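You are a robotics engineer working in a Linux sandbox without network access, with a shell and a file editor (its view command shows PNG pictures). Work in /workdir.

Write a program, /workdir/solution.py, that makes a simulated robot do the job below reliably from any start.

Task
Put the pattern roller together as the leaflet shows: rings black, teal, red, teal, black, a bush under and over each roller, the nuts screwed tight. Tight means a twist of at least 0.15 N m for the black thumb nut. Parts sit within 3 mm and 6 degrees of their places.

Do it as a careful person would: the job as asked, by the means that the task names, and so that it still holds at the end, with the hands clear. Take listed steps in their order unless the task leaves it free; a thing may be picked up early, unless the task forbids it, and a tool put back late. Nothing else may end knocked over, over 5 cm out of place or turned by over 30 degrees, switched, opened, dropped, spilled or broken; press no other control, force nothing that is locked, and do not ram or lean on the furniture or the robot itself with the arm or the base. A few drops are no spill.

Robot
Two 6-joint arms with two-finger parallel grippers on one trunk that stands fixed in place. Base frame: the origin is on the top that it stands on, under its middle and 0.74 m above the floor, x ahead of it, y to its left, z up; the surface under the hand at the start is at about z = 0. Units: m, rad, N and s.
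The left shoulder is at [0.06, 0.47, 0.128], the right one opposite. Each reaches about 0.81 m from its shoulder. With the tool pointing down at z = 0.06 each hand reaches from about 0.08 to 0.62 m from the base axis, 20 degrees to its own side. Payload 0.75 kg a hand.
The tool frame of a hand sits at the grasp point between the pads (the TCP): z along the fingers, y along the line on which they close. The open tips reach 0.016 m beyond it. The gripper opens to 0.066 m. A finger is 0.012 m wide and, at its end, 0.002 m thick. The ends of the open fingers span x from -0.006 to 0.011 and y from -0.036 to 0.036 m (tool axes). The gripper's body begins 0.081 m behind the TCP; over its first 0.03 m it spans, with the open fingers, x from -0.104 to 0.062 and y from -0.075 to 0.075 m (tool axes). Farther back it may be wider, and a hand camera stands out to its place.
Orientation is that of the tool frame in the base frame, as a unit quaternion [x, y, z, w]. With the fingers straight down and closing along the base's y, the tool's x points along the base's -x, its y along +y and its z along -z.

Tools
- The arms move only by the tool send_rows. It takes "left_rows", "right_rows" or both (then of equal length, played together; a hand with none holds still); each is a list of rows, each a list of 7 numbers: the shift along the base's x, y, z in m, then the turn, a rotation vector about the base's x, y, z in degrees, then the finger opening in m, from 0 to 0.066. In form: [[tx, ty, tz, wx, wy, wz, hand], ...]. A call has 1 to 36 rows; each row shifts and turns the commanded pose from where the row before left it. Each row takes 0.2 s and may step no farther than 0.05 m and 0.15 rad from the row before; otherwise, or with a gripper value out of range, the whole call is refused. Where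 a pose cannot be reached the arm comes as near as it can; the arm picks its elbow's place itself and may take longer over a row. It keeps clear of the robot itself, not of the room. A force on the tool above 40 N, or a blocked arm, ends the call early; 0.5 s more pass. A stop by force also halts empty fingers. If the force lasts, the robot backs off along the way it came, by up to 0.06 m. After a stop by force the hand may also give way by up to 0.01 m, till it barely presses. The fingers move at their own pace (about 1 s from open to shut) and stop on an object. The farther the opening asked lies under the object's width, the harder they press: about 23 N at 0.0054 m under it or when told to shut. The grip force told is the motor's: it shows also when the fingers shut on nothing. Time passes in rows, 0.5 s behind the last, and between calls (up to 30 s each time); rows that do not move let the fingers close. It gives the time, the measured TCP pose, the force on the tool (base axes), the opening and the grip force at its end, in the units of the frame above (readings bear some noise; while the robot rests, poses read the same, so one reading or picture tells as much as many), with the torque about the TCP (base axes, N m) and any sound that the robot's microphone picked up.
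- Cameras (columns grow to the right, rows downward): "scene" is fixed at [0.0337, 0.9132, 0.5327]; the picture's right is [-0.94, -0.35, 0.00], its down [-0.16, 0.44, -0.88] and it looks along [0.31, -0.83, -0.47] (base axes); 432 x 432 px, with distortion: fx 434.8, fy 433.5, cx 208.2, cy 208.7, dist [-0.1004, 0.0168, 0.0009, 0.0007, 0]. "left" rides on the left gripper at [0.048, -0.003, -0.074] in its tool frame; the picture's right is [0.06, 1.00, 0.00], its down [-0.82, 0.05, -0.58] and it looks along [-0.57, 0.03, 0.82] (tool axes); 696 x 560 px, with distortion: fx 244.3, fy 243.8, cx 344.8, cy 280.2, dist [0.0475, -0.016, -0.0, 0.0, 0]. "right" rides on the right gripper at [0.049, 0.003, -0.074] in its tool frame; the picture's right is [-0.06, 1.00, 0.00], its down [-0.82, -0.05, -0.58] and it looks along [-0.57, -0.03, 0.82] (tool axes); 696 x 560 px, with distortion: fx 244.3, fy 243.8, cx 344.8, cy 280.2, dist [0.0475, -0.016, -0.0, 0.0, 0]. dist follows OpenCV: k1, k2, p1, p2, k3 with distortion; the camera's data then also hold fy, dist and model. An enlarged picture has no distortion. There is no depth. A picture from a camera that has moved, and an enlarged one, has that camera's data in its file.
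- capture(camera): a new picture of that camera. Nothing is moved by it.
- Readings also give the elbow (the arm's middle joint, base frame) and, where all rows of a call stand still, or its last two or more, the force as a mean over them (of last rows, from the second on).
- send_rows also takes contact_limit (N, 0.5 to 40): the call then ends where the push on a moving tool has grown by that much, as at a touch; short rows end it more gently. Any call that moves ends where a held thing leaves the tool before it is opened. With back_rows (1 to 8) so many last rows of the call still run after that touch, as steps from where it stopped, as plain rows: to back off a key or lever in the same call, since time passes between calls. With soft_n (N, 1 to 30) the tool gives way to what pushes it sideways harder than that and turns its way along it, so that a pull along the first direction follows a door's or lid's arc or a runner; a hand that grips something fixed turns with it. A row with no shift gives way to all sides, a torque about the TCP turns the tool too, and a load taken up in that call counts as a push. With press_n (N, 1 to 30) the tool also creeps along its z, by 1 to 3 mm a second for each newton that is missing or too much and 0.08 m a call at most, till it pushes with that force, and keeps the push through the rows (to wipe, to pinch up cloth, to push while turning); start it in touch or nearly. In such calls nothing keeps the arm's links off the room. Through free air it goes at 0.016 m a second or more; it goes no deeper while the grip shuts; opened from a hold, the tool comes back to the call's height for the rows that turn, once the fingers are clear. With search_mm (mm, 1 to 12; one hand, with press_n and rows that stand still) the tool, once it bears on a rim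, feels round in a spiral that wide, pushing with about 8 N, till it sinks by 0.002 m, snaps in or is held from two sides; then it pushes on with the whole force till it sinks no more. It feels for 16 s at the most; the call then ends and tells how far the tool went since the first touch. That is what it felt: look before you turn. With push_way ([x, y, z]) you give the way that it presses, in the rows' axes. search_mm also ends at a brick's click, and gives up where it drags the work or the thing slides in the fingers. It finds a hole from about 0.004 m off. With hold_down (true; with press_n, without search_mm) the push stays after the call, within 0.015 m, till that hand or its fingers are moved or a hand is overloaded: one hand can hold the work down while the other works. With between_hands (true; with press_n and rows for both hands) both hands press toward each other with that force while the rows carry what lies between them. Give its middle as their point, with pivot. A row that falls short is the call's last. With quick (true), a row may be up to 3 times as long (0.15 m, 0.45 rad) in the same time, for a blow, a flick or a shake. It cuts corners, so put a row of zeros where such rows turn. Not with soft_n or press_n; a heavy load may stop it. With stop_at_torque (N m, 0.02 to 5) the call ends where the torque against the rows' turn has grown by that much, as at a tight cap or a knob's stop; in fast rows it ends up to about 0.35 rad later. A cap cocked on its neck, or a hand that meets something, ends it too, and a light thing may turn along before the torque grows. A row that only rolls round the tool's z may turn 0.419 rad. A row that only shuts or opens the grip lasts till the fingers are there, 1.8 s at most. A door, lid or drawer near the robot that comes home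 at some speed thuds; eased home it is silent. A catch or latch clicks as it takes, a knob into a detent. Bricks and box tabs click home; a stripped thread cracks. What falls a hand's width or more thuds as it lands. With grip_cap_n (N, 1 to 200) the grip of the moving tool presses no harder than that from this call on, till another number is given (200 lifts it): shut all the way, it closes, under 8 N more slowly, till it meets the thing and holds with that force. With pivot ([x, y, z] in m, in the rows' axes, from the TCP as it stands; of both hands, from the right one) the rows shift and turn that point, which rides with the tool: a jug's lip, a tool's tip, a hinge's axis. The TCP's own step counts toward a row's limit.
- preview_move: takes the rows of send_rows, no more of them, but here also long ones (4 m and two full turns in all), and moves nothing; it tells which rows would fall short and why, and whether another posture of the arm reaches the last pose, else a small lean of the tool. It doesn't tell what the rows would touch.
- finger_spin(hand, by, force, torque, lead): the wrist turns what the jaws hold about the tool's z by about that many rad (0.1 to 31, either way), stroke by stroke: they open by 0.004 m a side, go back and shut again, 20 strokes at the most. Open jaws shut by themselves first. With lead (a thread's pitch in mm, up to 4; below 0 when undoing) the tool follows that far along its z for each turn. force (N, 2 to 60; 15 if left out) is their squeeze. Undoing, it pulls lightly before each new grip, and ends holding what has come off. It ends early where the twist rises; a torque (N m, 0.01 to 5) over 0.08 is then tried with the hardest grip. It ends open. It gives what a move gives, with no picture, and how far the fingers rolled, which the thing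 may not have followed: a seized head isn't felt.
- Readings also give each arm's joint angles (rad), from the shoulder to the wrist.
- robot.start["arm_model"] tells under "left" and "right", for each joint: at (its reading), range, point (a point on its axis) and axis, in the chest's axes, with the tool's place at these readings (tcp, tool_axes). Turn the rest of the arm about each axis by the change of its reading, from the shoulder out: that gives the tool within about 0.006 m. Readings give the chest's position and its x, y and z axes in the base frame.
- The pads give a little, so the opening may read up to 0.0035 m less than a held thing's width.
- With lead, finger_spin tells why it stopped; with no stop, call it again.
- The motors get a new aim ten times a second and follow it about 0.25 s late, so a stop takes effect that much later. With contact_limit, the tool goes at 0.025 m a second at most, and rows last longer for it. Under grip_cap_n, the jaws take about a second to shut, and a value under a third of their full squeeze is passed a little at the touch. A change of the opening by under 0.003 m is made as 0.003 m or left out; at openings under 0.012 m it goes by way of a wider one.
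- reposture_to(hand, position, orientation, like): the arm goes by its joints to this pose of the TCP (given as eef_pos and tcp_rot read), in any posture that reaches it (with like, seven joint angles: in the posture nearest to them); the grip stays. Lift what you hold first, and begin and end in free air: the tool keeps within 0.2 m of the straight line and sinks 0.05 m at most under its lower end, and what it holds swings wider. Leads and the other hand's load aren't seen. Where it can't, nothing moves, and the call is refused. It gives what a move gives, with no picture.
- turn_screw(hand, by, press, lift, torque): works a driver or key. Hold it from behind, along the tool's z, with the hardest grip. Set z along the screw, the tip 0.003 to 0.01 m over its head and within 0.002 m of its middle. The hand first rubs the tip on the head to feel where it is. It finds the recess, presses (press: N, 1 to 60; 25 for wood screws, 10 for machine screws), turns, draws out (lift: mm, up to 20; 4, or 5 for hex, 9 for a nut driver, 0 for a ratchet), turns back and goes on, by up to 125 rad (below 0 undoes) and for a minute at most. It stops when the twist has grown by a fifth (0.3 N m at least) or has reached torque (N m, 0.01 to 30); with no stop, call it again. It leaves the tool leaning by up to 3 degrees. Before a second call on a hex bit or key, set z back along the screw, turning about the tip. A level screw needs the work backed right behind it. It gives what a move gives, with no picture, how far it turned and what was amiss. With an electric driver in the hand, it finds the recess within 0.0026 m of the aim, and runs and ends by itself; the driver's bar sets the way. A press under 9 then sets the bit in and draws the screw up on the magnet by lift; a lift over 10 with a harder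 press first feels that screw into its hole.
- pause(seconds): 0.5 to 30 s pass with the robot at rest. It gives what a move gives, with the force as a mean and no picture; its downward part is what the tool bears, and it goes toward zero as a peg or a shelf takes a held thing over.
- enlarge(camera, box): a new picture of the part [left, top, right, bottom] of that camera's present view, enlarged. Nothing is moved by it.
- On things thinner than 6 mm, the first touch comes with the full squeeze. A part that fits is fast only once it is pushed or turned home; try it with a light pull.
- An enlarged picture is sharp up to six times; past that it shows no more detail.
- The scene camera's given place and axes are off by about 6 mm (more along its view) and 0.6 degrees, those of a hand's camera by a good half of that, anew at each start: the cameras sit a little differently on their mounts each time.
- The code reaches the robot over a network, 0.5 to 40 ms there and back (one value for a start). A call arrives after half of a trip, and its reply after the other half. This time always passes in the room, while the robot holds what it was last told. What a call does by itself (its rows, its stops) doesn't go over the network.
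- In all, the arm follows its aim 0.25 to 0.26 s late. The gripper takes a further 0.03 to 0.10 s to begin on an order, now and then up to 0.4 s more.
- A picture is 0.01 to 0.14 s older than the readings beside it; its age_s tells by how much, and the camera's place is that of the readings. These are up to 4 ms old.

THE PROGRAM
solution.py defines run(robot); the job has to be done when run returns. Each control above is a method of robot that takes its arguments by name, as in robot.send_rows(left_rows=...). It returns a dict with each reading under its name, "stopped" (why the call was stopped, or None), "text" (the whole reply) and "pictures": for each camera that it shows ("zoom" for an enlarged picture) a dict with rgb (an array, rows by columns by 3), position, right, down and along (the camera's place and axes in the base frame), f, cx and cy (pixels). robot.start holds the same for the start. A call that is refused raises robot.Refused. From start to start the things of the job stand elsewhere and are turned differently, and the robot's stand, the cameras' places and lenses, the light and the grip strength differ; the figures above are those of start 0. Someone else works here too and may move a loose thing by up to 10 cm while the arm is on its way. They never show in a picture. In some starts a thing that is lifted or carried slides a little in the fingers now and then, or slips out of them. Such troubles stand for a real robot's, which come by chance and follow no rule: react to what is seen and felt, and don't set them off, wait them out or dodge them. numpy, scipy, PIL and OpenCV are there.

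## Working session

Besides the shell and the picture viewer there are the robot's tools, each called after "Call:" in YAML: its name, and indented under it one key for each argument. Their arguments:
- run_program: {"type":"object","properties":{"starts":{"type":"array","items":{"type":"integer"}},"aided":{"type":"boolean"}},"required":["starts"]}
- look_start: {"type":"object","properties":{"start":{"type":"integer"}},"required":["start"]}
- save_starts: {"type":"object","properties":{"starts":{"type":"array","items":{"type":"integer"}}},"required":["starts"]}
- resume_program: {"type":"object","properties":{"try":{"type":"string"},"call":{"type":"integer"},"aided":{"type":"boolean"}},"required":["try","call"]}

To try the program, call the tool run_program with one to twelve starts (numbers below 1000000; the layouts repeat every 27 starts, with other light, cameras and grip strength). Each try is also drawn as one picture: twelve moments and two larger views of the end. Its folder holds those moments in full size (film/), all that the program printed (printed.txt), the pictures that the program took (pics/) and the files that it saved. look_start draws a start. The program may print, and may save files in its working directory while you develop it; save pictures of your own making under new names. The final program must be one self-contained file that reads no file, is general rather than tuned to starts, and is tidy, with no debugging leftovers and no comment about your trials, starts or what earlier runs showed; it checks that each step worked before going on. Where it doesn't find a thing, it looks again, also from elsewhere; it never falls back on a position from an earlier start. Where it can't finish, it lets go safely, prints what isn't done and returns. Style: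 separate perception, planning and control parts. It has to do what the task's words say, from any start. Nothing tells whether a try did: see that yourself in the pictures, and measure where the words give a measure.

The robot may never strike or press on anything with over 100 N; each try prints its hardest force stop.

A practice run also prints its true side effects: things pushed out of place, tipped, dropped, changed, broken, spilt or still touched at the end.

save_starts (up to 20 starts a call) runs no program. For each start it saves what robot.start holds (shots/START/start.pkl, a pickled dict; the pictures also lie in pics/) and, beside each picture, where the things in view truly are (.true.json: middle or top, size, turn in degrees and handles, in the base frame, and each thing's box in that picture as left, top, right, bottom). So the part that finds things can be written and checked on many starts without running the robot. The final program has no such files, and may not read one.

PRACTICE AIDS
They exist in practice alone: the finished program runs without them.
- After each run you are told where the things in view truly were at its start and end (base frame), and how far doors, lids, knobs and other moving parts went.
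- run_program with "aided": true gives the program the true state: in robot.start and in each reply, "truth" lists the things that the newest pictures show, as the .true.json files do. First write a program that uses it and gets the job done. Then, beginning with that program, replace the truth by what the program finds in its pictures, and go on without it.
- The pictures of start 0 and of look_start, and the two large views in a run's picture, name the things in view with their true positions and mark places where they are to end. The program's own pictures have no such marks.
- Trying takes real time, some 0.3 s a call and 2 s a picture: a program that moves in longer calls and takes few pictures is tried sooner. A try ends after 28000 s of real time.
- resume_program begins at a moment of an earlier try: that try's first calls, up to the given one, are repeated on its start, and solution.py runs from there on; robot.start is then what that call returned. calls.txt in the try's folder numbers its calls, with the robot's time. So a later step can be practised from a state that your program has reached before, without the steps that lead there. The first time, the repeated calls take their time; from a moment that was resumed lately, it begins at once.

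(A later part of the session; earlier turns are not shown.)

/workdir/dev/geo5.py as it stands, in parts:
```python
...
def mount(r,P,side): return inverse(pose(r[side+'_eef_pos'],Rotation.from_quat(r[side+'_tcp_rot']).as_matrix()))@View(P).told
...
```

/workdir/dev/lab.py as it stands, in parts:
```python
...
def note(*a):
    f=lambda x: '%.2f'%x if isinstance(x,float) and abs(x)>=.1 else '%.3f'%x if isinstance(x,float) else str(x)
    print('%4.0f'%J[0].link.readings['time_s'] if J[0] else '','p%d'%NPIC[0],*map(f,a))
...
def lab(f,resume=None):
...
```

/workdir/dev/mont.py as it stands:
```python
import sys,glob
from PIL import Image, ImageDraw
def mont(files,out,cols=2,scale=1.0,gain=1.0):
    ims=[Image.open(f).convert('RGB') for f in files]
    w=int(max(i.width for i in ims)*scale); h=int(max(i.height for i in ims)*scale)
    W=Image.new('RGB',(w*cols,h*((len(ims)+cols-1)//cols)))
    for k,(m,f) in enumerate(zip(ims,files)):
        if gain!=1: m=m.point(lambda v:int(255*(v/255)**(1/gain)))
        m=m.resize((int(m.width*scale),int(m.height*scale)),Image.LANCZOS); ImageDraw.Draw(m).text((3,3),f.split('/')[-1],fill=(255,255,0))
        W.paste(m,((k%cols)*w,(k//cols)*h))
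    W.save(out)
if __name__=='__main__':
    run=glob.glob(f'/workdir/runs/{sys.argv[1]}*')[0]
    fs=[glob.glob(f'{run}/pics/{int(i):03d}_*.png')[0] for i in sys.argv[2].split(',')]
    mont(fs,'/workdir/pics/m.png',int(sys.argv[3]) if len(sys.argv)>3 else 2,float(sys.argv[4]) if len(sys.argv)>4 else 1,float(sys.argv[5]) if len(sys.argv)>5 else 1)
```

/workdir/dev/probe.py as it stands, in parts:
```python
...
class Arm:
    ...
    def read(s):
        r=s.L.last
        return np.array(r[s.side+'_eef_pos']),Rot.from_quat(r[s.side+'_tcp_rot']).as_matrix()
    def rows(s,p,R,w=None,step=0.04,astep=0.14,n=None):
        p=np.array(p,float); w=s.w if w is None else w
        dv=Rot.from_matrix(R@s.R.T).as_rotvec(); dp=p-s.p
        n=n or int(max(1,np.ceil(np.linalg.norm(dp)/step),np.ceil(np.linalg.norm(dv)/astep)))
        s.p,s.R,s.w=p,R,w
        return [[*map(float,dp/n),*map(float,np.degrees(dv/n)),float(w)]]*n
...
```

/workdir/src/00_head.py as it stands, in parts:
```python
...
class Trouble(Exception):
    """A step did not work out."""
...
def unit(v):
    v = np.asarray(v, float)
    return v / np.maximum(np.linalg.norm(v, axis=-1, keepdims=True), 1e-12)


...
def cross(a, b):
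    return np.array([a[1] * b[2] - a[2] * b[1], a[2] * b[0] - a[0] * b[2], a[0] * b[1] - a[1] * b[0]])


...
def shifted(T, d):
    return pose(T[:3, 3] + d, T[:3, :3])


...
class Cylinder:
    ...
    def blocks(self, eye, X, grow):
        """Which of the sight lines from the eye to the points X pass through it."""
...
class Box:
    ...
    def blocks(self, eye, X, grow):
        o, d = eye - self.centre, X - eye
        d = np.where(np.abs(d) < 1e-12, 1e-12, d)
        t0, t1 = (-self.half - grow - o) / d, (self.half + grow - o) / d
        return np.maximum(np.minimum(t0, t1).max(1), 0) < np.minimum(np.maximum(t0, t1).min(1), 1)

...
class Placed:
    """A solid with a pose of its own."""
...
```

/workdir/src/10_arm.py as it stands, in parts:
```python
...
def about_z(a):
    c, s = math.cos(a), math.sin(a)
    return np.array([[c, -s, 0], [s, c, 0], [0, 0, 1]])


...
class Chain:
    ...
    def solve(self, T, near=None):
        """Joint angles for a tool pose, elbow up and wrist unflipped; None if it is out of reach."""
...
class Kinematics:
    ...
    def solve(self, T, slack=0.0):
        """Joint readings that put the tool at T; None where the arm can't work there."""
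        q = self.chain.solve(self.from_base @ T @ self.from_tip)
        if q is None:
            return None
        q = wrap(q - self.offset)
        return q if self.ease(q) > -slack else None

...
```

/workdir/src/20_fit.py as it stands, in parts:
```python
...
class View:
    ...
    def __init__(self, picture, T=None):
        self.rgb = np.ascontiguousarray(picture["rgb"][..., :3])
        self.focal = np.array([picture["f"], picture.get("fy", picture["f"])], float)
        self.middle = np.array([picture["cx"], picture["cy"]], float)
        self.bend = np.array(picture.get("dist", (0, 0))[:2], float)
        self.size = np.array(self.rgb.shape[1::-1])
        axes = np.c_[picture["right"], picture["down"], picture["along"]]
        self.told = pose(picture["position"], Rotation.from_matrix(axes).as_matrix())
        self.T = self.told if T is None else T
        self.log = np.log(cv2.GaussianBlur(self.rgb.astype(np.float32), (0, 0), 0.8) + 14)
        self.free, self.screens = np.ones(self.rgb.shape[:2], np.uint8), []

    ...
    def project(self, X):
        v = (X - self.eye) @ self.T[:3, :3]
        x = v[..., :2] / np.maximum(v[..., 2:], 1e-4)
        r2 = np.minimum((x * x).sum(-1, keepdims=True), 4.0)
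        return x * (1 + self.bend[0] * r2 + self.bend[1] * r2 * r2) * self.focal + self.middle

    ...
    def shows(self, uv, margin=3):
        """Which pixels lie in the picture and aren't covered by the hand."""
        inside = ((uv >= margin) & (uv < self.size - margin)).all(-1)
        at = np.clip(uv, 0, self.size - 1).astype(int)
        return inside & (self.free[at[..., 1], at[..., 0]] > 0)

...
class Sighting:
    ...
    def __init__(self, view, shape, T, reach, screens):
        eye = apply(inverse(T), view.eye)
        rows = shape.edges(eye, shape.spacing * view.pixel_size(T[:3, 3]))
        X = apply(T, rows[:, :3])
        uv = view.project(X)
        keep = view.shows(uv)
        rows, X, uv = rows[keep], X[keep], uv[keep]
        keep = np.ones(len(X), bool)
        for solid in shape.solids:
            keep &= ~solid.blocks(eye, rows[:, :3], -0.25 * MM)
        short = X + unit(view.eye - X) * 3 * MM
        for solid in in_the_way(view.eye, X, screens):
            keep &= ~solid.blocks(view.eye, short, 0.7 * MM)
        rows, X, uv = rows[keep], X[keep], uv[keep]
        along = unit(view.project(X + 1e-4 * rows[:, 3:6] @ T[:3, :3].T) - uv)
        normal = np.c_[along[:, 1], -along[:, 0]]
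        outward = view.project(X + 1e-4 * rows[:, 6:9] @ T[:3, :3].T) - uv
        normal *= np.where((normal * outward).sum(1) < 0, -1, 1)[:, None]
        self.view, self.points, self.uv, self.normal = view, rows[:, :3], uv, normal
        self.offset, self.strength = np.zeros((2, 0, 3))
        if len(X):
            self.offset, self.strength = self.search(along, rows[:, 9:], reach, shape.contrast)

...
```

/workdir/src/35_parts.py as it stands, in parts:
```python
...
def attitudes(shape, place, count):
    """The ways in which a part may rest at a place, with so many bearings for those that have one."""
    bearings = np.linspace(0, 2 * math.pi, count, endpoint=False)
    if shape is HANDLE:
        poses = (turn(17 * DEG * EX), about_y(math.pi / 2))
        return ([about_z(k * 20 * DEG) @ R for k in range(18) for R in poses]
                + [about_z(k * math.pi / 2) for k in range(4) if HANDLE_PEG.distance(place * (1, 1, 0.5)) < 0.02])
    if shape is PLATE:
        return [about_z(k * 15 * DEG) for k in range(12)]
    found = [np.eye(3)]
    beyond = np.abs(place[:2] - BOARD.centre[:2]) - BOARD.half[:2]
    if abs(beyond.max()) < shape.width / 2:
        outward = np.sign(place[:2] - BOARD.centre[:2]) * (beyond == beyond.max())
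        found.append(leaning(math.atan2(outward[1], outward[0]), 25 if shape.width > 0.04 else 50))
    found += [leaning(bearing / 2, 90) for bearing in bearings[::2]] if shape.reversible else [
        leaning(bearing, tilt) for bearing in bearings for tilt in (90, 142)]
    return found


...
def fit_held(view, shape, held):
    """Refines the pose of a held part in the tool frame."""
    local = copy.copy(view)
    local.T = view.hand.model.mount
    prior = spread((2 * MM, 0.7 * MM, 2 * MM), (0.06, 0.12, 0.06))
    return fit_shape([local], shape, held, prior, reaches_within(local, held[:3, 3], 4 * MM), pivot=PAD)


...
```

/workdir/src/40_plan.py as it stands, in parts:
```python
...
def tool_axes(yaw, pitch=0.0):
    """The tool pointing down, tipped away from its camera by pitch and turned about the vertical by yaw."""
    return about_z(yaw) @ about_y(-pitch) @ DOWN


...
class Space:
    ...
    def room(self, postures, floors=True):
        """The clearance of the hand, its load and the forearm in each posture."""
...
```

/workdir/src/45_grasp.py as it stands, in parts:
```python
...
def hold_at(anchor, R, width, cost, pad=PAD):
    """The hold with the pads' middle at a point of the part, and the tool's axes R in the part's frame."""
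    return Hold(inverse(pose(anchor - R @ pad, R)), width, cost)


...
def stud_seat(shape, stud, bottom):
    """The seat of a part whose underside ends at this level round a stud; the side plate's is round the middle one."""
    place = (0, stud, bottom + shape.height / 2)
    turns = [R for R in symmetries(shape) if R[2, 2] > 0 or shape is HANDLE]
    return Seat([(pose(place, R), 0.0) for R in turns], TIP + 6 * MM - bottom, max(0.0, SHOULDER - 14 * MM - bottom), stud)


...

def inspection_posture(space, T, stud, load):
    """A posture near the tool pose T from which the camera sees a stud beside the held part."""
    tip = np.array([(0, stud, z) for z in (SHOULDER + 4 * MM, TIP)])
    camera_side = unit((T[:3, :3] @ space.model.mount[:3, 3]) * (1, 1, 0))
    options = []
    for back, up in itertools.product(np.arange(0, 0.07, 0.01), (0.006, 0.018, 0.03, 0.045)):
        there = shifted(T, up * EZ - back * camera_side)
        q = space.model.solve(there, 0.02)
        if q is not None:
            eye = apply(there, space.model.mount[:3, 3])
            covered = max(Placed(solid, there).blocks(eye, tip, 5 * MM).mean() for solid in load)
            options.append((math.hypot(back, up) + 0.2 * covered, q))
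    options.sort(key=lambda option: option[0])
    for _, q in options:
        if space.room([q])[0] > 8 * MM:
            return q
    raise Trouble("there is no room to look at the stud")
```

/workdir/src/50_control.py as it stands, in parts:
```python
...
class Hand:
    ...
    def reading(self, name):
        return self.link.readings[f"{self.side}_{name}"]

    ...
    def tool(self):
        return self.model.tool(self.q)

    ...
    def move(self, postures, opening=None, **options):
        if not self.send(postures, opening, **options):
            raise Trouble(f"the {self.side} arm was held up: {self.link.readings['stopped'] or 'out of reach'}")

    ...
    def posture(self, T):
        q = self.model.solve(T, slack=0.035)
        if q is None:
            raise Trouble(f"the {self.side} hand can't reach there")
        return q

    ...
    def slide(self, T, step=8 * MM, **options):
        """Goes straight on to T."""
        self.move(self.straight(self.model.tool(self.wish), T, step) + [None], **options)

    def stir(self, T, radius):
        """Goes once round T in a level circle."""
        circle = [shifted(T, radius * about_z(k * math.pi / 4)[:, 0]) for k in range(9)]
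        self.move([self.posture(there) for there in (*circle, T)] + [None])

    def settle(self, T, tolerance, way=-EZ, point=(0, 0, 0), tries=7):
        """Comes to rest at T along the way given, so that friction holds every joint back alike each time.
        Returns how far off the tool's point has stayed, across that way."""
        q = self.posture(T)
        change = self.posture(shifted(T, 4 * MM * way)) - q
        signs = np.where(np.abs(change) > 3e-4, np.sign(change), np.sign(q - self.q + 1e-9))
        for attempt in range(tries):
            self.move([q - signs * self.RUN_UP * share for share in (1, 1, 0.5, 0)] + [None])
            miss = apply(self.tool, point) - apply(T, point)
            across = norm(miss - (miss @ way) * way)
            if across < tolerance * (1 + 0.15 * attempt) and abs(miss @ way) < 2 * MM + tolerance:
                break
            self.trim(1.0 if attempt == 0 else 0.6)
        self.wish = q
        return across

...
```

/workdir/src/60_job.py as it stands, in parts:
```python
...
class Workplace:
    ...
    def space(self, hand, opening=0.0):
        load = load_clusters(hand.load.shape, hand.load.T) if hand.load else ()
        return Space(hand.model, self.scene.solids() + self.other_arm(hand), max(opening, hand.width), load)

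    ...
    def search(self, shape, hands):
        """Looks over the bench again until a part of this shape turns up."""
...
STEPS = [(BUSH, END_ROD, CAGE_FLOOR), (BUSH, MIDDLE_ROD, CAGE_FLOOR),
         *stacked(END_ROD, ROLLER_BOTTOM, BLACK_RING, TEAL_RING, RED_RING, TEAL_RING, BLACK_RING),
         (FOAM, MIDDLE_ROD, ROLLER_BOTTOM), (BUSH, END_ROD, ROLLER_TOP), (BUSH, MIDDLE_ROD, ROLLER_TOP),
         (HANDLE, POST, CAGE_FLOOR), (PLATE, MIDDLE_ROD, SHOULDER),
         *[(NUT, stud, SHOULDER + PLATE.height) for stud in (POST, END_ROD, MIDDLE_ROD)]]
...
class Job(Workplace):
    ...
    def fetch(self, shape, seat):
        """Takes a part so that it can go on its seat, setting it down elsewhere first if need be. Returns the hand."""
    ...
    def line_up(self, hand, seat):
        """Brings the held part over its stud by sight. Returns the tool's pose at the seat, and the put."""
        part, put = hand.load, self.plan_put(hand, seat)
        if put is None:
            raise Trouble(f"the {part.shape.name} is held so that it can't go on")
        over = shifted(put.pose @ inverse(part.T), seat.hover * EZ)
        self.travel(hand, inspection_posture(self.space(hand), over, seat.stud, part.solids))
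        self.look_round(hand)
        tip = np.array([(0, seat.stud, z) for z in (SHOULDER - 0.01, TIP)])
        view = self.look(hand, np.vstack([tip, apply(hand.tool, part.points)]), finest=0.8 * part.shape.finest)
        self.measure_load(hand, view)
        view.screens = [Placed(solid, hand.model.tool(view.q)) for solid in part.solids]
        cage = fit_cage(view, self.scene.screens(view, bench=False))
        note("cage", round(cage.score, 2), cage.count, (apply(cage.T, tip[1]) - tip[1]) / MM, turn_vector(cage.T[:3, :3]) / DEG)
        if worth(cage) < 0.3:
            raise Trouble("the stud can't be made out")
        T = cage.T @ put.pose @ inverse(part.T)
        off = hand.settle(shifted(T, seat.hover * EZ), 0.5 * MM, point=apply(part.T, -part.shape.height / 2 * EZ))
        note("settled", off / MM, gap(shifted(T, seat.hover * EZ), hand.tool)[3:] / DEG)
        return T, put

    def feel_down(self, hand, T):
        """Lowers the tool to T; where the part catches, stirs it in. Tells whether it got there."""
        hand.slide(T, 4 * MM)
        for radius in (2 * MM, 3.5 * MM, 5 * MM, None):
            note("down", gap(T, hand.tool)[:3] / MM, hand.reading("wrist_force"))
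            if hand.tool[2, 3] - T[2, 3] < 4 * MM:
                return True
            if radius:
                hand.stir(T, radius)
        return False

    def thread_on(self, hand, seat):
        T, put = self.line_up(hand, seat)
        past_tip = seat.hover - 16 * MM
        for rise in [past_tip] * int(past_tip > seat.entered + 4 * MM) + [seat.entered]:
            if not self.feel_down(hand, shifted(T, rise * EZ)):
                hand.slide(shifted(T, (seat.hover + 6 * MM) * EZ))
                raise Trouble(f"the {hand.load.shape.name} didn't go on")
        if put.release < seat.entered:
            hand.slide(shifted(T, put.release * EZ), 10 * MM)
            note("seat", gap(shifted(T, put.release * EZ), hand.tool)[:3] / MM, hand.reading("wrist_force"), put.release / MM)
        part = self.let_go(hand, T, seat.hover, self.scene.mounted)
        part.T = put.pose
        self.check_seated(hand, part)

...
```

```bash
cd /workdir; head -32 runs/015_start2/out.txt; echo ...; grep -n -A14 "== foam" runs/015_start2/out.txt; tail -42 runs/015_start2/out.txt | cut -c1-200
```

```text
   foam roller (139,-168,62 t4 m0.66)
   red ring (11,300,30 t1 m0.75)
   teal ring (-104,147,20 t4 m0.83) (-155,289,19 t25 m0.75)
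   side plate (125,-0,28 t6 m0.85)
   handle (-157,345,26 t87 m0.81) (-65,-258,70 t2 m0.88)
   black ring (49,137,21 t3 m0.81) (-47,409,16 t24 m0.77)
   white bush (119,-105,18 t1 m0.72) (155,388,25 t51 m0.56) (109,287,18 t1 m0.72) (107,244,18 t1 m0.72) (-131,-330,25 t55 m0.60)
   thumb nut (-12,-217,24 t3 m0.91) (183,-110,23 t133 m0.53) (176,-198,23 t135 m0.51) (122,-437,24 t3 m0.89) (-117,-334,26 t79 m0.65) (46,-511,11 t138 m0.52)
  88 p19 == white bush end rod
  88 p19 step 0 call 43 cpu 26
 118 p21 examine white bush [(0.92, 1), (0.91, 1), (0.17, 84), (0.16, 87), (0.16, 86)] [106.1 243.7  20.4]
 118 p21 plan left 0.35 [-0.6  0.  -0.8] 0.035 0.022
 124 p22 before 0.76 260 [ 0.7  0.8 -0. ] [ 0.7  0.2 -0. ]
 130 p22 at part [ 0.4 -0.7 -0.3]
 131 p22 grip 20.60 33.00
 132 p23 held 0.58 198 [1.1 0.2 0.4] [ 0.   0.3 -0. ]
 136 p25 held 0.57 248 [ 0.2  0.  -0.4] [-0.2  0.4  0.1]
 136 p25 cage 0.68 161 [0.9 0.4 1.3] [-0.   0.1  0.1]
 142 p25 settled 0.25 [-0.1  0.2  0.1]
 144 p25 down [-0.7  0.1 -0.5] [1.0, -0.6, 5.1]
 145 p25 down [-1.3  0.8  0.1] [1.4, -0.4, 4.9]
 148 p25 seat [-1.5  0.6  0.3] [0.8, -1.5, 3.5] 0.000
 153 p25 left [-1.6 -1.  -1.2]
 153 p26 seated 0.83 109 [-0.7  0.3  1.7] [-0.3  0.1  0. ]
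 153 p26 == white bush middle rod
 153 p26 step 1 call 69 cpu 30
 166 p28 examine white bush [(0.83, 0), (0.61, 10), (0.2, 77), (0.19, 78), (0.14, 87)] [ 118.  -104.    20.3]
 166 p28 plan left 0.40 [-0.6  0.  -0.8] 0.035 0.022
 181 p29 before 0.77 261 [0.2 0.3 0. ] [-0.2  0.  -0. ]
 187 p29 at part [-0.7  0.2 -1.2]
 188 p29 grip 20.40 32.30
 189 p30 held 0.73 205 [1.  0.1 0. ] [ 0.1 -0.  -0.1]
...
144: 461 p72 == foam roller middle rod
145- 461 p72 step 7 call 253 cpu 39
146- 469 p74 examine foam roller [(0.8, 0), (0.79, 0), (0.02, 89), (0.02, 88), (0.01, 89)] [ 138.9 -169.    63.7]
147- 469 p74 plan right 0.25 [-0.5  0.  -0.9] 0.062 0.037
148- 476 p75 before 0.77 496 [ 0.6  0.5 -0.2] [-0.1  0.1  0. ]
149- 480 p75 at part [-0.5  0.8 -2.3]
150- 482 p75 grip 47.30 33.10
151- 483 p76 held 0.81 405 [-0.4 -0.   0.2] [ 0.1  0.1 -0.1]
152- 487 p78 held 0.76 336 [ 0.1  0.  -0.3] [-0.2 -0.1  0.2]
153- 487 p78 cage 0.52 36 [-0.3  0.2  0.5] [0. 0. 0.]
154- 495 p78 settled 0.53 [ 0.1 -0.1  0. ]
155- 496 p78 down [-0.7  0.   0.7] [9.5, 15.9, 5.1]
156- 498 p78 down [-1.9 -1.3 15.2] [5.7, 8.3, 11.0]
157- 500 p78 down [-0.1 -0.8  3.9] [7.5, 12.7, 5.2]
158- 503 p78 seat [-0.8 -0.9  7.8] [1.9, -0.1, 4.9] 0.000
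 625 p99 == handle square post
 625 p99 step 10 call 357 cpu 42
 635 p101 examine handle [(0.84, 2)] [ -64.8 -256.5   71.8]
 635 p101 plan right 0.12 [ 0.  0. -1.] 0.039 0.022
 642 p102 before 0.82 161 [-0.4  0.6 -0.7] [-0.8 -0.3  0.1]
 645 p102 at part [ 0.1  0.1 -0.2]
 646 p102 grip 24.70 32.70
 648 p103 held 0.74 164 [ 0.2  0.2 -0.1] [ 0.1  0.4 -0.2]
 653 p105 held 0.75 164 [-0.   0.1  0. ] [-0.1  0.  -0. ]
 653 p105 cage 0.000 0 [0. 0. 0.] [0. 0. 0.]
handle, square post: the stud can't be made out
 654 p107 held 0.75 164 [-0.1  0.   0. ] [-0.  0. -0.]
 654 p107 cage 0.000 0 [0. 0. 0.] [0. 0. 0.]
handle, square post: the stud can't be made out
 655 p109 held 0.75 164 [ 0.1 -0.  -0. ] [0. 0. 0.]
 655 p109 cage 0.000 0 [0. 0. 0.] [0. 0. 0.]
handle, square post: the stud can't be made out
 656 p111 held 0.75 162 [ 0.2  0.  -0. ] [-0.  0.  0.]
 656 p111 cage 0.000 0 [0. 0. 0.] [0. 0. 0.]
handle, square post: the stud can't be made out
 657 p113 held 0.75 162 [ 0.1 -0.  -0.1] [ 0.1 -0.   0. ]
 657 p113 cage 0.000 0 [0. 0. 0.] [0. 0. 0.]
handle, square post: the stud can't be made out
 658 p115 held 0.75 164 [-0.2 -0.   0.1] [0. 0. 0.]
 658 p115 cage 0.000 0 [0. 0. 0.] [0. 0. 0.]
handle, square post: the stud can't be made out
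Traceback (most recent call last):
  File "/workdir/dev/lab.py", line 68, in run
    try: f(job)
         ~^^^^^
  File "solution.py", line 5, in main
    job.do(STEPS)
    ~~~~~~^^^^^^^
  File "/workdir/src/60_job.py", line 384, in do
    self.do_step(*step)
    ~~~~~~~~~~~~^^^^^^^
  File "/workdir/dev/lab.py", line 54, in _do_step
    return _ds(s,*step)
  File "/workdir/src/60_job.py", line 379, in do_step
    raise Trouble(f"the {shape.name} isn't on the {STUD_NAMES[stud]}")
lab.Trouble: the handle isn't on the square post
 658 p115 end cpu 44
```

```bash
cd /workdir && grep -E "cage|down|seat|settled|left " runs/015_start2/out.txt | grep -v plan | sed -n 8,75p | cut -c5-90 | awk '{printf "%s | ", $0; if (NR%2==0) print ""}'; python3 dev/mv.py 015 25,77,78,79,104,105 3 .7
```

```text
 p32 cage 0.70 94 [0.2 0.7 1.4] [-0.  -0.1  0.2] |  p32 settled 0.46 [ 0.  -0.   0.3] | 
 p32 down [-1.4 -0.1  0.7] [1.5, -0.3, 3.8] |  p32 down [-0.7 -1.   1. ] [0.2, 0.9, 4.0] | 
 p32 seat [-2.1 -0.2  2.1] [0.8, -1.4, 4.6] 0.000 |  p32 left [-2.4 -1.8 -0.6] | 
 p33 seated 0.65 112 [ 0.1 -0.1  1.7] [ 0.  -0.9  0. ] |  p39 cage 0.66 182 [ 0.1 -0.2  1.3] [0.1 0.2 0. ] | 
 p39 settled 0.57 [-0.1 -0.4  0.1] |  p39 down [-0.4  0.2  0.2] [1.8, -0.6, 3.7] | 
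 p39 down [ 1.  -0.5 12.2] [0.6, -1.1, 15.3] |  p39 down [ 1.3 -0.7 12.1] [3.1, -4.6, 8.0] | 
 p39 down [ 0.6 -1.  11.9] [5.5, -7.9, 7.0] |  p39 down [ 1.3 -1.2 11.9] [4.1, -6.3, 7.9] | 
 p41 cage 0.66 187 [0.2 0.2 0.9] [0.2 0.2 0.3] |  p41 settled 0.73 [-0.2 -0.   0.1] | 
 p41 down [-0.6 -0.6  2.1] [3.0, -0.5, 4.3] |  p41 down [ 2.4 -1.3 12.7] [-0.4, 1.3, 14.4] | 
 p41 down [ 1.8 -1.4 12.5] [4.5, -4.9, 7.2] |  p41 down [ 0.8 -1.6 12.4] [4.6, -7.3, 7.4] | 
 p41 down [ 1.2 -1.7 12.3] [5.6, -8.4, 7.5] |  p43 cage 0.65 187 [0.1 0.4 1. ] [0.1 0.2 0.3] | 
 p43 settled 0.65 [-0.  -0.1 -0.2] |  p43 down [-0.   0.4  1.3] [2.7, -0.5, 5.3] | 
 p43 down [ 3.1 -0.5 12.8] [-0.2, 0.8, 14.5] |  p43 down [ 1.4  0.1 -0.2] [7.3, -10.8, 0.9] | 
 p43 seat [ 0.7 -0.3  2.7] [2.9, -1.7, 5.0] 0.000 |  p43 left [-1.1  0.3  1.6] | 
 p44 seated 0.73 298 [0.4 0.3 0.6] [-1.  -1.7 -0. ] |  p50 cage 0.75 131 [-0.   0.   1.1] [-0.   0.   0.3] | 
 p50 settled 0.29 [0.1 0.2 0.1] |  p50 down [-0.5  0.4  1.9] [0.5, -2.9, 5.1] | 
 p50 down [ 2.4 -0.  12.7] [0.5, -0.1, 15.0] |  p50 down [-0.2 -0.6  2.3] [8.3, -10.2, 1.8] | 
 p50 seat [-0.5 -0.6  3.8] [1.8, -1.9, 4.6] 13.17 |  p50 left [-0.8  0.5  2.5] | 
 p51 seated 0.65 299 [-0.1  0.3  0.2] [-0.1  0.5 -0. ] |  p57 cage 0.75 49 [-0.5  0.1  0.3] [ 0.  -0.1  0. ] | 
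 p57 settled 0.60 [ 0.1  0.1 -0.3] |  p57 down [-1.1  0.4  1.3] [9.5, -13.4, 3.0] | 
 p57 down [-1.5  1.1 13.7] [4.6, -8.0, 11.7] |  p57 down [-0.2  0.1 13.5] [4.9, -4.8, 6.7] | 
 p57 down [ 0.2 -0.4  0.4] [10.1, -12.7, 1.6] |  p57 seat [-0.7  0.1  4.5] [2.0, -0.7, 4.3] 0.000 | 
 p57 left [-3.4 -1.1  1.7] |  p58 seated 0.74 267 [-0.5 -0.5 -0.1] [ 0.1 -0.2  0. ] | 
 p64 cage 0.64 87 [-0.4 -0.1  0.5] [-0.1 -0.   0.3] |  p64 settled 0.42 [ 0.2 -0.4  0. ] | 
 p64 down [0.3 0.2 1.1] [5.0, -9.4, 2.8] |  p64 down [0.2 0.1 2.2] [-0.3, -1.3, 3.0] | 
 p64 seat [0.5 0.5 2.3] [-0.8, -1.3, 4.0] 0.000 |  p64 left [ 1.1 -0.1  0.9] | 
 p65 seated 0.72 296 [-0.9 -0.4 -0.4] [-0.3 -0.3  0. ] |  p71 cage 0.70 70 [ 0.1 -0.1 -0.5] [0.1 0.1 0.3] | 
 p71 settled 0.19 [ 0.1 -0.2  0.1] |  p71 down [-0.6  0.1  0.2] [0.9, -0.7, 3.8] | 
 p71 down [ 0.7 -0.3 12.7] [0.5, -0.6, 16.3] |  p71 down [-0.1 -0.7  0.9] [4.8, -6.1, -0.2] | 
 p71 seat [-0.5 -0.5  1.4] [3.2, -3.4, 4.6] 0.000 |  p71 left [-1.5 -0.6 -0. ] | 
 p72 seated 0.69 314 [0.  0.2 0. ] [-1.1 -0.5 -0.1] |  p78 cage 0.52 36 [-0.3  0.2  0.5] [0. 0. 0.] | 
 p78 settled 0.53 [ 0.1 -0.1  0. ] |  p78 down [-0.7  0.   0.7] [9.5, 15.9, 5.1] | 
 p78 down [-1.9 -1.3 15.2] [5.7, 8.3, 11.0] |  p78 down [-0.1 -0.8  3.9] [7.5, 12.7, 5.2] | 
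 p78 seat [-0.8 -0.9  7.8] [1.9, -0.1, 4.9] 0.000 |  p78 left [-1.4 -0.6  6. ] | 
```

View /workdir/pics/m.png

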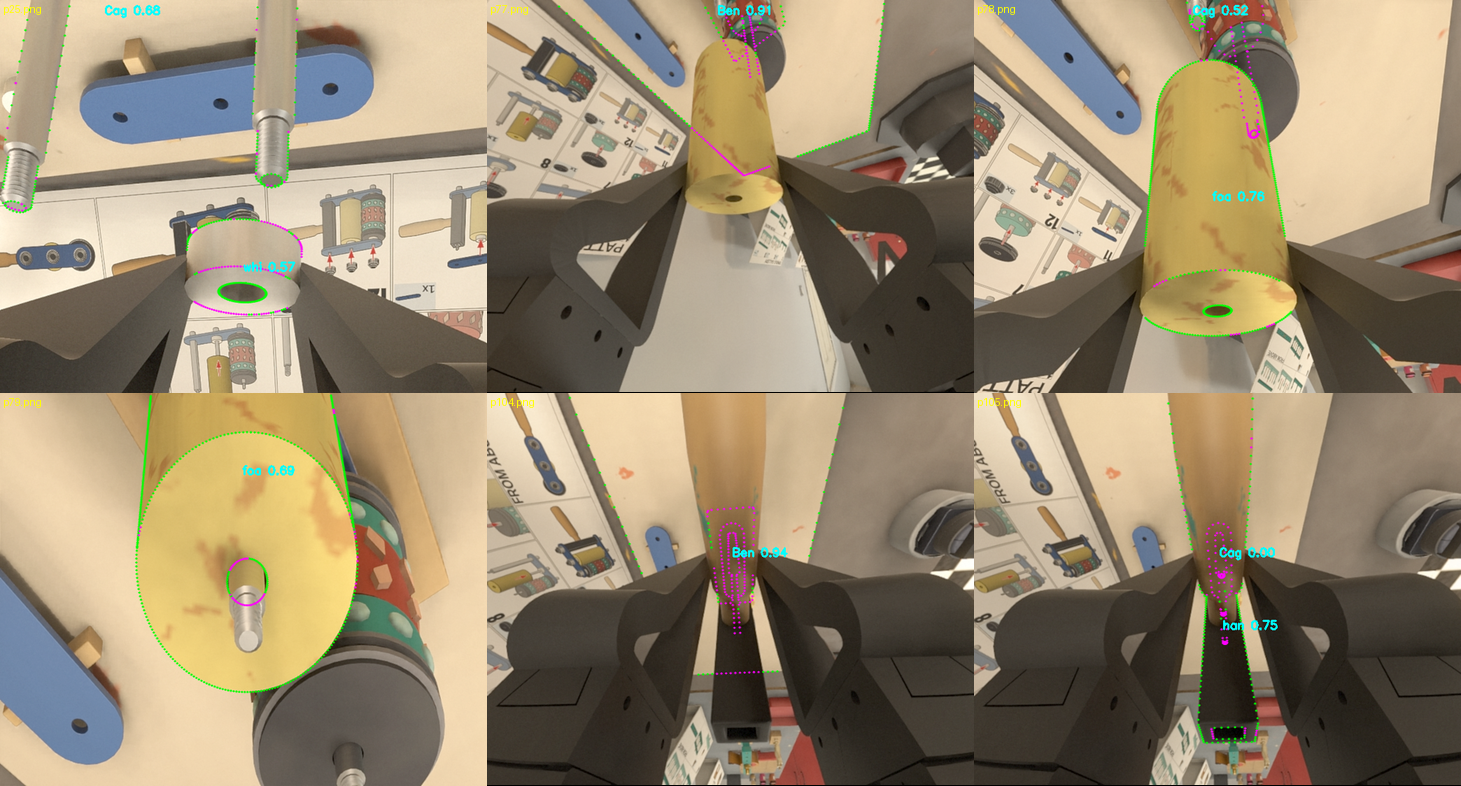

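```bash
cd /workdir && python3 - <<'E'
s=open('src/45_grasp.py').read()
a=s.index('    if shape is HANDLE:\n        return [hold_at'); b=s.index('    if shape is PLATE:\n        return [hold_at')
s=s[:a]+'''    if shape is HANDLE:
        return [hold_at(0.043 * EZ, tool_axes(yaw, pitch * DEG), 23.3 * MM, abs(pitch - 25) / 100)
                for yaw, pitch in itertools.product((0, math.pi), range(-40, 101, 10))]
'''+s[b:]
a=s.index('def inspection_posture')
s=s[:a]+'''def inspection_posture(space, T, stud, load, lens):
    """A posture near the tool pose T from which the camera sees a stud beside the held part."""
    tip = np.array([(0, stud, z) for z in (SHOULDER + 4 * MM, TIP)])
    camera_side = unit((T[:3, :3] @ space.model.mount[:3, 3]) * (1, 1, 0))
    options = []
    for back, aside, up in itertools.product(np.arange(-0.01, 0.07, 0.01), (0, 0.02, -0.02, 0.035, -0.035), (0.006, 0.018, 0.03, 0.045)):
        there = shifted(T, up * EZ - back * camera_side + aside * cross(EZ, camera_side))
        lens.T = there @ space.model.mount
        covered = max(Placed(solid, there).blocks(lens.eye, tip, 5 * MM).mean() for solid in load)
        options.append((math.hypot(back, 1.2 * aside, up) + 0.2 * max(covered, 1 - lens.shows(lens.project(tip), 50).mean()), there))
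    for _, there in sorted(options, key=lambda option: option[0]):
        q = space.model.solve(there, 0.02)
        if q is not None and space.room([q])[0] > 8 * MM:
            return q
    raise Trouble("there is no room to look at the stud")
'''
open('src/45_grasp.py','w').write(s)
s=open('src/50_control.py').read()
a=s.index('    def stir('); b=s.index('    def settle')
s=s[:a]+'''    def rub(self, T, reach, bearings):
        """Strokes to and fro through T, level, along each of these bearings."""
        strokes = [shifted(T, share * reach * about_z(bearing)[:, 0]) for bearing in bearings for share in (1, 1, 0.3, -0.3, -1, -1, 0)]
        self.move([self.posture(there) for there in strokes] + [None])

'''+s[b:]
open('src/50_control.py','w').write(s)
s=open('src/20_fit.py').read()
s=s.replace("self.free, self.screens = np.ones(self.rgb.shape[:2], np.uint8), []","self.free, self.screens, self.trust_cues = np.ones(self.rgb.shape[:2], np.uint8), [], True")
s=s.replace("self.search(along, rows[:, 9:], reach","self.search(along, rows[:, 9:] * view.trust_cues, reach")
open('src/20_fit.py','w').write(s)
s=open('src/35_parts.py').read()
s=s.replace("    local.T = view.hand.model.mount\n","    local.T, local.trust_cues = view.hand.model.mount, shape is not BUSH\n")
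open('src/35_parts.py','w').write(s)
s=open('src/60_job.py').read()
s=s.replace("seat.stud, part.solids))","seat.stud, part.solids, hand.lens))")
a=s.index('    def feel_down'); b=s.index('    def thread_on')
s=s[:a]+'''    def feel_down(self, hand, T):
        """Lowers the tool to T; where the part catches, rubs it in. Tells whether it got there."""
        for attempt in range(4):
            hand.slide(T, 4 * MM)
            note("down", gap(T, hand.tool)[:3] / MM, hand.reading("wrist_force"))
            short = hand.tool[2, 3] - T[2, 3]
            if short < 4 * MM or attempt == 3:
                return short < 4 * MM
            hand.rub(shifted(T, (short - 3 * MM) * EZ), (2.5 + attempt) * MM, np.array([0, 90]) * DEG + attempt)

'''+s[b:]
open('src/60_job.py','w').write(s)
E
python3 dev/offline.py 0 1 8 9 10 11 16 17 18 19 22 25 | sed 's/ w.* \([hH][A-Z]\)/ \1/'
grep -n "step [2-9] " runs/015_start2/out.txt; grep -E "^ *(9[0-9]|10[0-9])\b" runs/015_start2/calls.txt | head -3
cat > solution.py <<'E'
import sys; sys.path.insert(0,'/workdir/dev')
from lab import *
def main(job):
    shape,stud,bottom=STEPS[2]; seat=stud_seat(shape,stud,bottom); h=job.fetch(shape,seat); rng=np.random.default_rng(0)
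    T,put=job.line_up(h,seat); S=shifted(T,(SHOULDER-bottom)*EZ)
    for k in range(14):
        off=np.r_[rng.normal(size=2)*.0006,0]; h.settle(shifted(S,off+.018*EZ),.0007)
        h.slide(shifted(S,off-.005*EZ),.004); d=gap(S,h.tool)[:3]; s='%s %s'%(off[:2]*1e3,d*1e3)
        depth=(2,4)[k%2]; reach=(2,3.5)[k//2%2]
        for n in range(5):
            if h.tool[2,3]-S[2,3]<-.003: break
            h.rub(shifted(S,off-depth*MM*EZ),reach*MM,[n*1.9+k]); h.slide(shifted(S,off-.006*EZ),.004); s+=' %s'%(gap(S,h.tool)[:3]*1e3)
        note(depth,reach,s); h.slide(shifted(S,.018*EZ),.004)
run=lab(main,('015_start2',2))
E
```

```text
0  hR30/0.1/0 sL15/0.1/0 7s
1  hR30/0.4/0 sL15/0.1/0 6s
8  hR30/0.2/0 sL15/0.1/0 6s
9  hR50/0.3/0 sL15/0.1/0 6s
10  hR30/0.2/0 sL15/0.1/0 6s
11  hR30/0.2/0 sL15/0.1/0 6s
16  hR30/0.2/0 sL15/0.1/0 7s
17  hR30/0.2/0 sL15/0.1/0 7s
18  hR30/0.2/0 sL15/0.1/0 6s
19  hR30/0.2/0 sL15/0.1/0 6s
22  hR30/0.2/0 sL15/0.1/0 6s
25  hR30/0.1/0 sL15/0.1/0 6s
42: 213 p33 step 2 call 97 cpu 33
77: 302 p44 step 3 call 149 cpu 35
94: 347 p51 step 4 call 175 cpu 37
112: 390 p58 step 5 call 204 cpu 38
128: 421 p65 step 6 call 228 cpu 38
145: 461 p72 step 7 call 253 cpu 39
162: 508 p79 step 8 call 281 cpu 40
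179: 550 p86 step 9 call 311 cpu 41
90 199.8 s send_rows
91 201.4 s send_rows
92 203.1 s send_rows
```

Call:
resume_program:
  try: "015_start2"
  call: 97

```text
start 2: the program ran to its end; ended at 507 s after 178 calls; force stops 0; side effects: roller ring4 is still touched; picture: runs/016_start2/film.png
truly, at the start (base frame, m): white bush middle [0.448, -0.064, 0.019], turned -67.0 degrees; white bush middle [0.436, 0.283, 0.019], turned 14.0 degrees; white bush middle [0.488, 0.43, 0.019], turned -170.0 degrees; white bush middle [0.438, 0.326, 0.019], turned -4.0 degrees; foam feed roller middle [0.469, -0.128, 0.062], turned -15.0 degrees; black stripe ring middle [0.283, 0.448, 0.018], turned -113.0 degrees; teal dot ring middle [0.227, 0.186, 0.023], turned 163.0 degrees; red leaf ring middle [0.341, 0.338, 0.032], turned -113.0 degrees; teal dot ring middle [0.176, 0.328, 0.019], turned -152.0 degrees; black stripe ring middle [0.38, 0.177, 0.021], turned 161.0 degrees; roller handle middle [0.265, -0.277, 0.07], turned -90.0 degrees; blue side plate middle [0.455, 0.04, 0.029], turned -90.0 degrees; black thumb nut middle [0.452, -0.396, 0.024], turned 47.0 degrees; black thumb nut middle [0.318, -0.176, 0.024], turned 2.0 degrees; black thumb nut middle [0.209, -0.29, 0.024], turned -119.0 degrees; roller cage middle [0.33, 0.04, 0.094], turned -90.0 degrees
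truly, at the end (base frame, m): white bush middle [0.331, 0.04, 0.046], turned 9.0 degrees; white bush middle [0.329, 0.093, 0.046], turned -45.0 degrees; white bush middle [0.488, 0.43, 0.019], turned -170.0 degrees; white bush middle [0.438, 0.326, 0.019], turned -4.0 degrees; foam feed roller middle [0.469, -0.128, 0.062], turned -15.0 degrees; black stripe ring middle [0.283, 0.448, 0.017], turned -113.0 degrees; teal dot ring middle [0.227, 0.186, 0.023], turned 163.0 degrees; red leaf ring middle [0.341, 0.338, 0.032], turned -113.0 degrees; teal dot ring middle [0.175, 0.328, 0.019], turned -153.0 degrees; black stripe ring middle [0.33, 0.093, 0.182], turned 149.0 degrees; roller handle middle [0.265, -0.277, 0.07], turned -90.0 degrees; blue side plate middle [0.455, 0.04, 0.029], turned -90.0 degrees; black thumb nut middle [0.452, -0.396, 0.024], turned 47.0 degrees; black thumb nut middle [0.318, -0.176, 0.024], turned 2.0 degrees; black thumb nut middle [0.209, -0.29, 0.024], turned -119.0 degrees; roller cage middle [0.33, 0.04, 0.094], turned -90.0 degrees
```

```bash
cd /workdir && grep -E "^ *(96|97|98)\b" runs/015_start2/calls.txt; ls runs | tail -2; tail -20 runs/016*/out.txt | cut -c1-220
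```

```text
96 212.8 s send_rows
97 212.8 s enlarge
98 214.9 s send_rows
015_start2
016_start2
 232 p3 grip 51.10 32.90
 234 p4 held 0.62 292 [-0.7  0.1  3. ] [ 0.2 -0.8 -0.1]
 241 p6 held 0.58 316 [ 0.   0.  -0.1] [-0. -0.  0.]
 241 p6 cage 0.66 176 [ 0.2 -0.2  1.2] [0.2 0.2 0. ]
 249 p6 settled 0.23 [ 0.2 -0.   0.2]
 264 p6 2 2 [ 0.1 -0.1] [ 1.7  0.2 -2.2] [ 1.1  0.5 -5.5]
 276 p6 4 2 [0.4 0.1] [ 0.6 -0.5 -2.1] [ 0.7  1.  -4.6]
 301 p6 2 3.50 [-0.3  0.2] [ 1.1  0.6 -2.3] [ 1.6  1.4 -1.6] [ 0.7  1.5 -1.6] [ 1.6  1.3 -2.4] [ 0.7 -0.5 -1.9] [ 2.5  1.2 -1.9]
 310 p6 4 3.50 [0.8 0.6] [ 2.2  0.6 -2.7] [ 1.6  0.8 -4.7]
 335 p6 2 2 [-0.4 -0.8] [ 1.5 -2.5  9.7] [ 0.5 -2.9  9.5] [ 2.5 -3.  10. ] [ 2.2 -2.6  9.8] [ 2.5 -1.5  9.9] [ 1.  -2.9  9.5]
 364 p6 4 2 [-0.4  0. ] [ 4.9  1.5 10.2] [ 0.8  2.2 -1.7] [ 0.5  0.3 -1.6] [ 0.7 -0.2 -2.6] [ 0.1  0.9 -1.9] [ 0.5  0.7 -5.6]
 392 p6 2 3.50 [-1.4 -0.1] [-1.7 -0.3 -1.6] [-0.  -0.1 -1.6] [ 0.4 -1.5 -1.7] [-0.7 -1.  -2. ] [-0.6 -0.8 -1.9] [ 0.8 -0.8 -1.4]
 408 p6 4 3.50 [-0.7 -0.4] [-0.2  0.1 -1.9] [ 1.3  0.1 -1.7] [-1.3  0.6 -6.6]
 430 p6 2 2 [-0.3 -0.2] [1.7 0.4 9.8] [ 1.1 -0.2 -1.6] [-0.2  0.4 -1.5] [-0.2  0.4 -1.7] [-0.   0.3 -1.7] [ 0.4  1.2 -1.9]
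 448 p6 4 2 [0.2 0.6] [ 2.8  1.2 -2. ] [ 0.5  0.3 -4.7]
 455 p6 2 3.50 [-0.1  0.8] [ 1.5  0.8 -3.3]
 473 p6 4 3.50 [-0.4  0.2] [ 0.8 -0.2 -2.3] [ 0.1 -1.5 -1.9] [ 0.9 -1.6 -1.8] [ 0.4  0.2 -4.9]
 485 p6 2 2 [0.5 0.1] [ 1.   0.1 -5.6]
 505 p6 4 2 [-0.4 -0.6] [ 1.2 -0.3 -1.4] [ 2.1 -1.7 -1.8] [ 2.1 -2.1 -2. ] [ 1.5 -1.5 -2. ] [ 2.7 -1.9 -2. ] [ 2.1 -1.  -8.7]
 508 p6 end cpu 3
```

```bash
cd /workdir && head -8 runs/016*/out.txt | cut -c1-150; python3 dev/mv.py 016 3,4,-4,6 2 1
```

```text
 219 p2 examine black ring [(0.75, 2), (0.75, 2), (0.06, 90), (0.06, 89), (0.05, 88)] [ 50.4 138.2  20.7]
 219 p2 plan left 0.30 [-0.5  0.  -0.9] 0.066 0.022
 226 p3 before 0.63 363 [-0.5 -0.4  0.6] [-1.4 -0.2 -2.2]
 231 p3 at part [ 1.8  1.5 -0.2]
 232 p3 grip 51.10 32.90
 234 p4 held 0.62 292 [-0.7  0.1  3. ] [ 0.2 -0.8 -0.1]
 241 p6 held 0.58 316 [ 0.   0.  -0.1] [-0. -0.  0.]
 241 p6 cage 0.66 176 [ 0.2 -0.2  1.2] [0.2 0.2 0. ]
```

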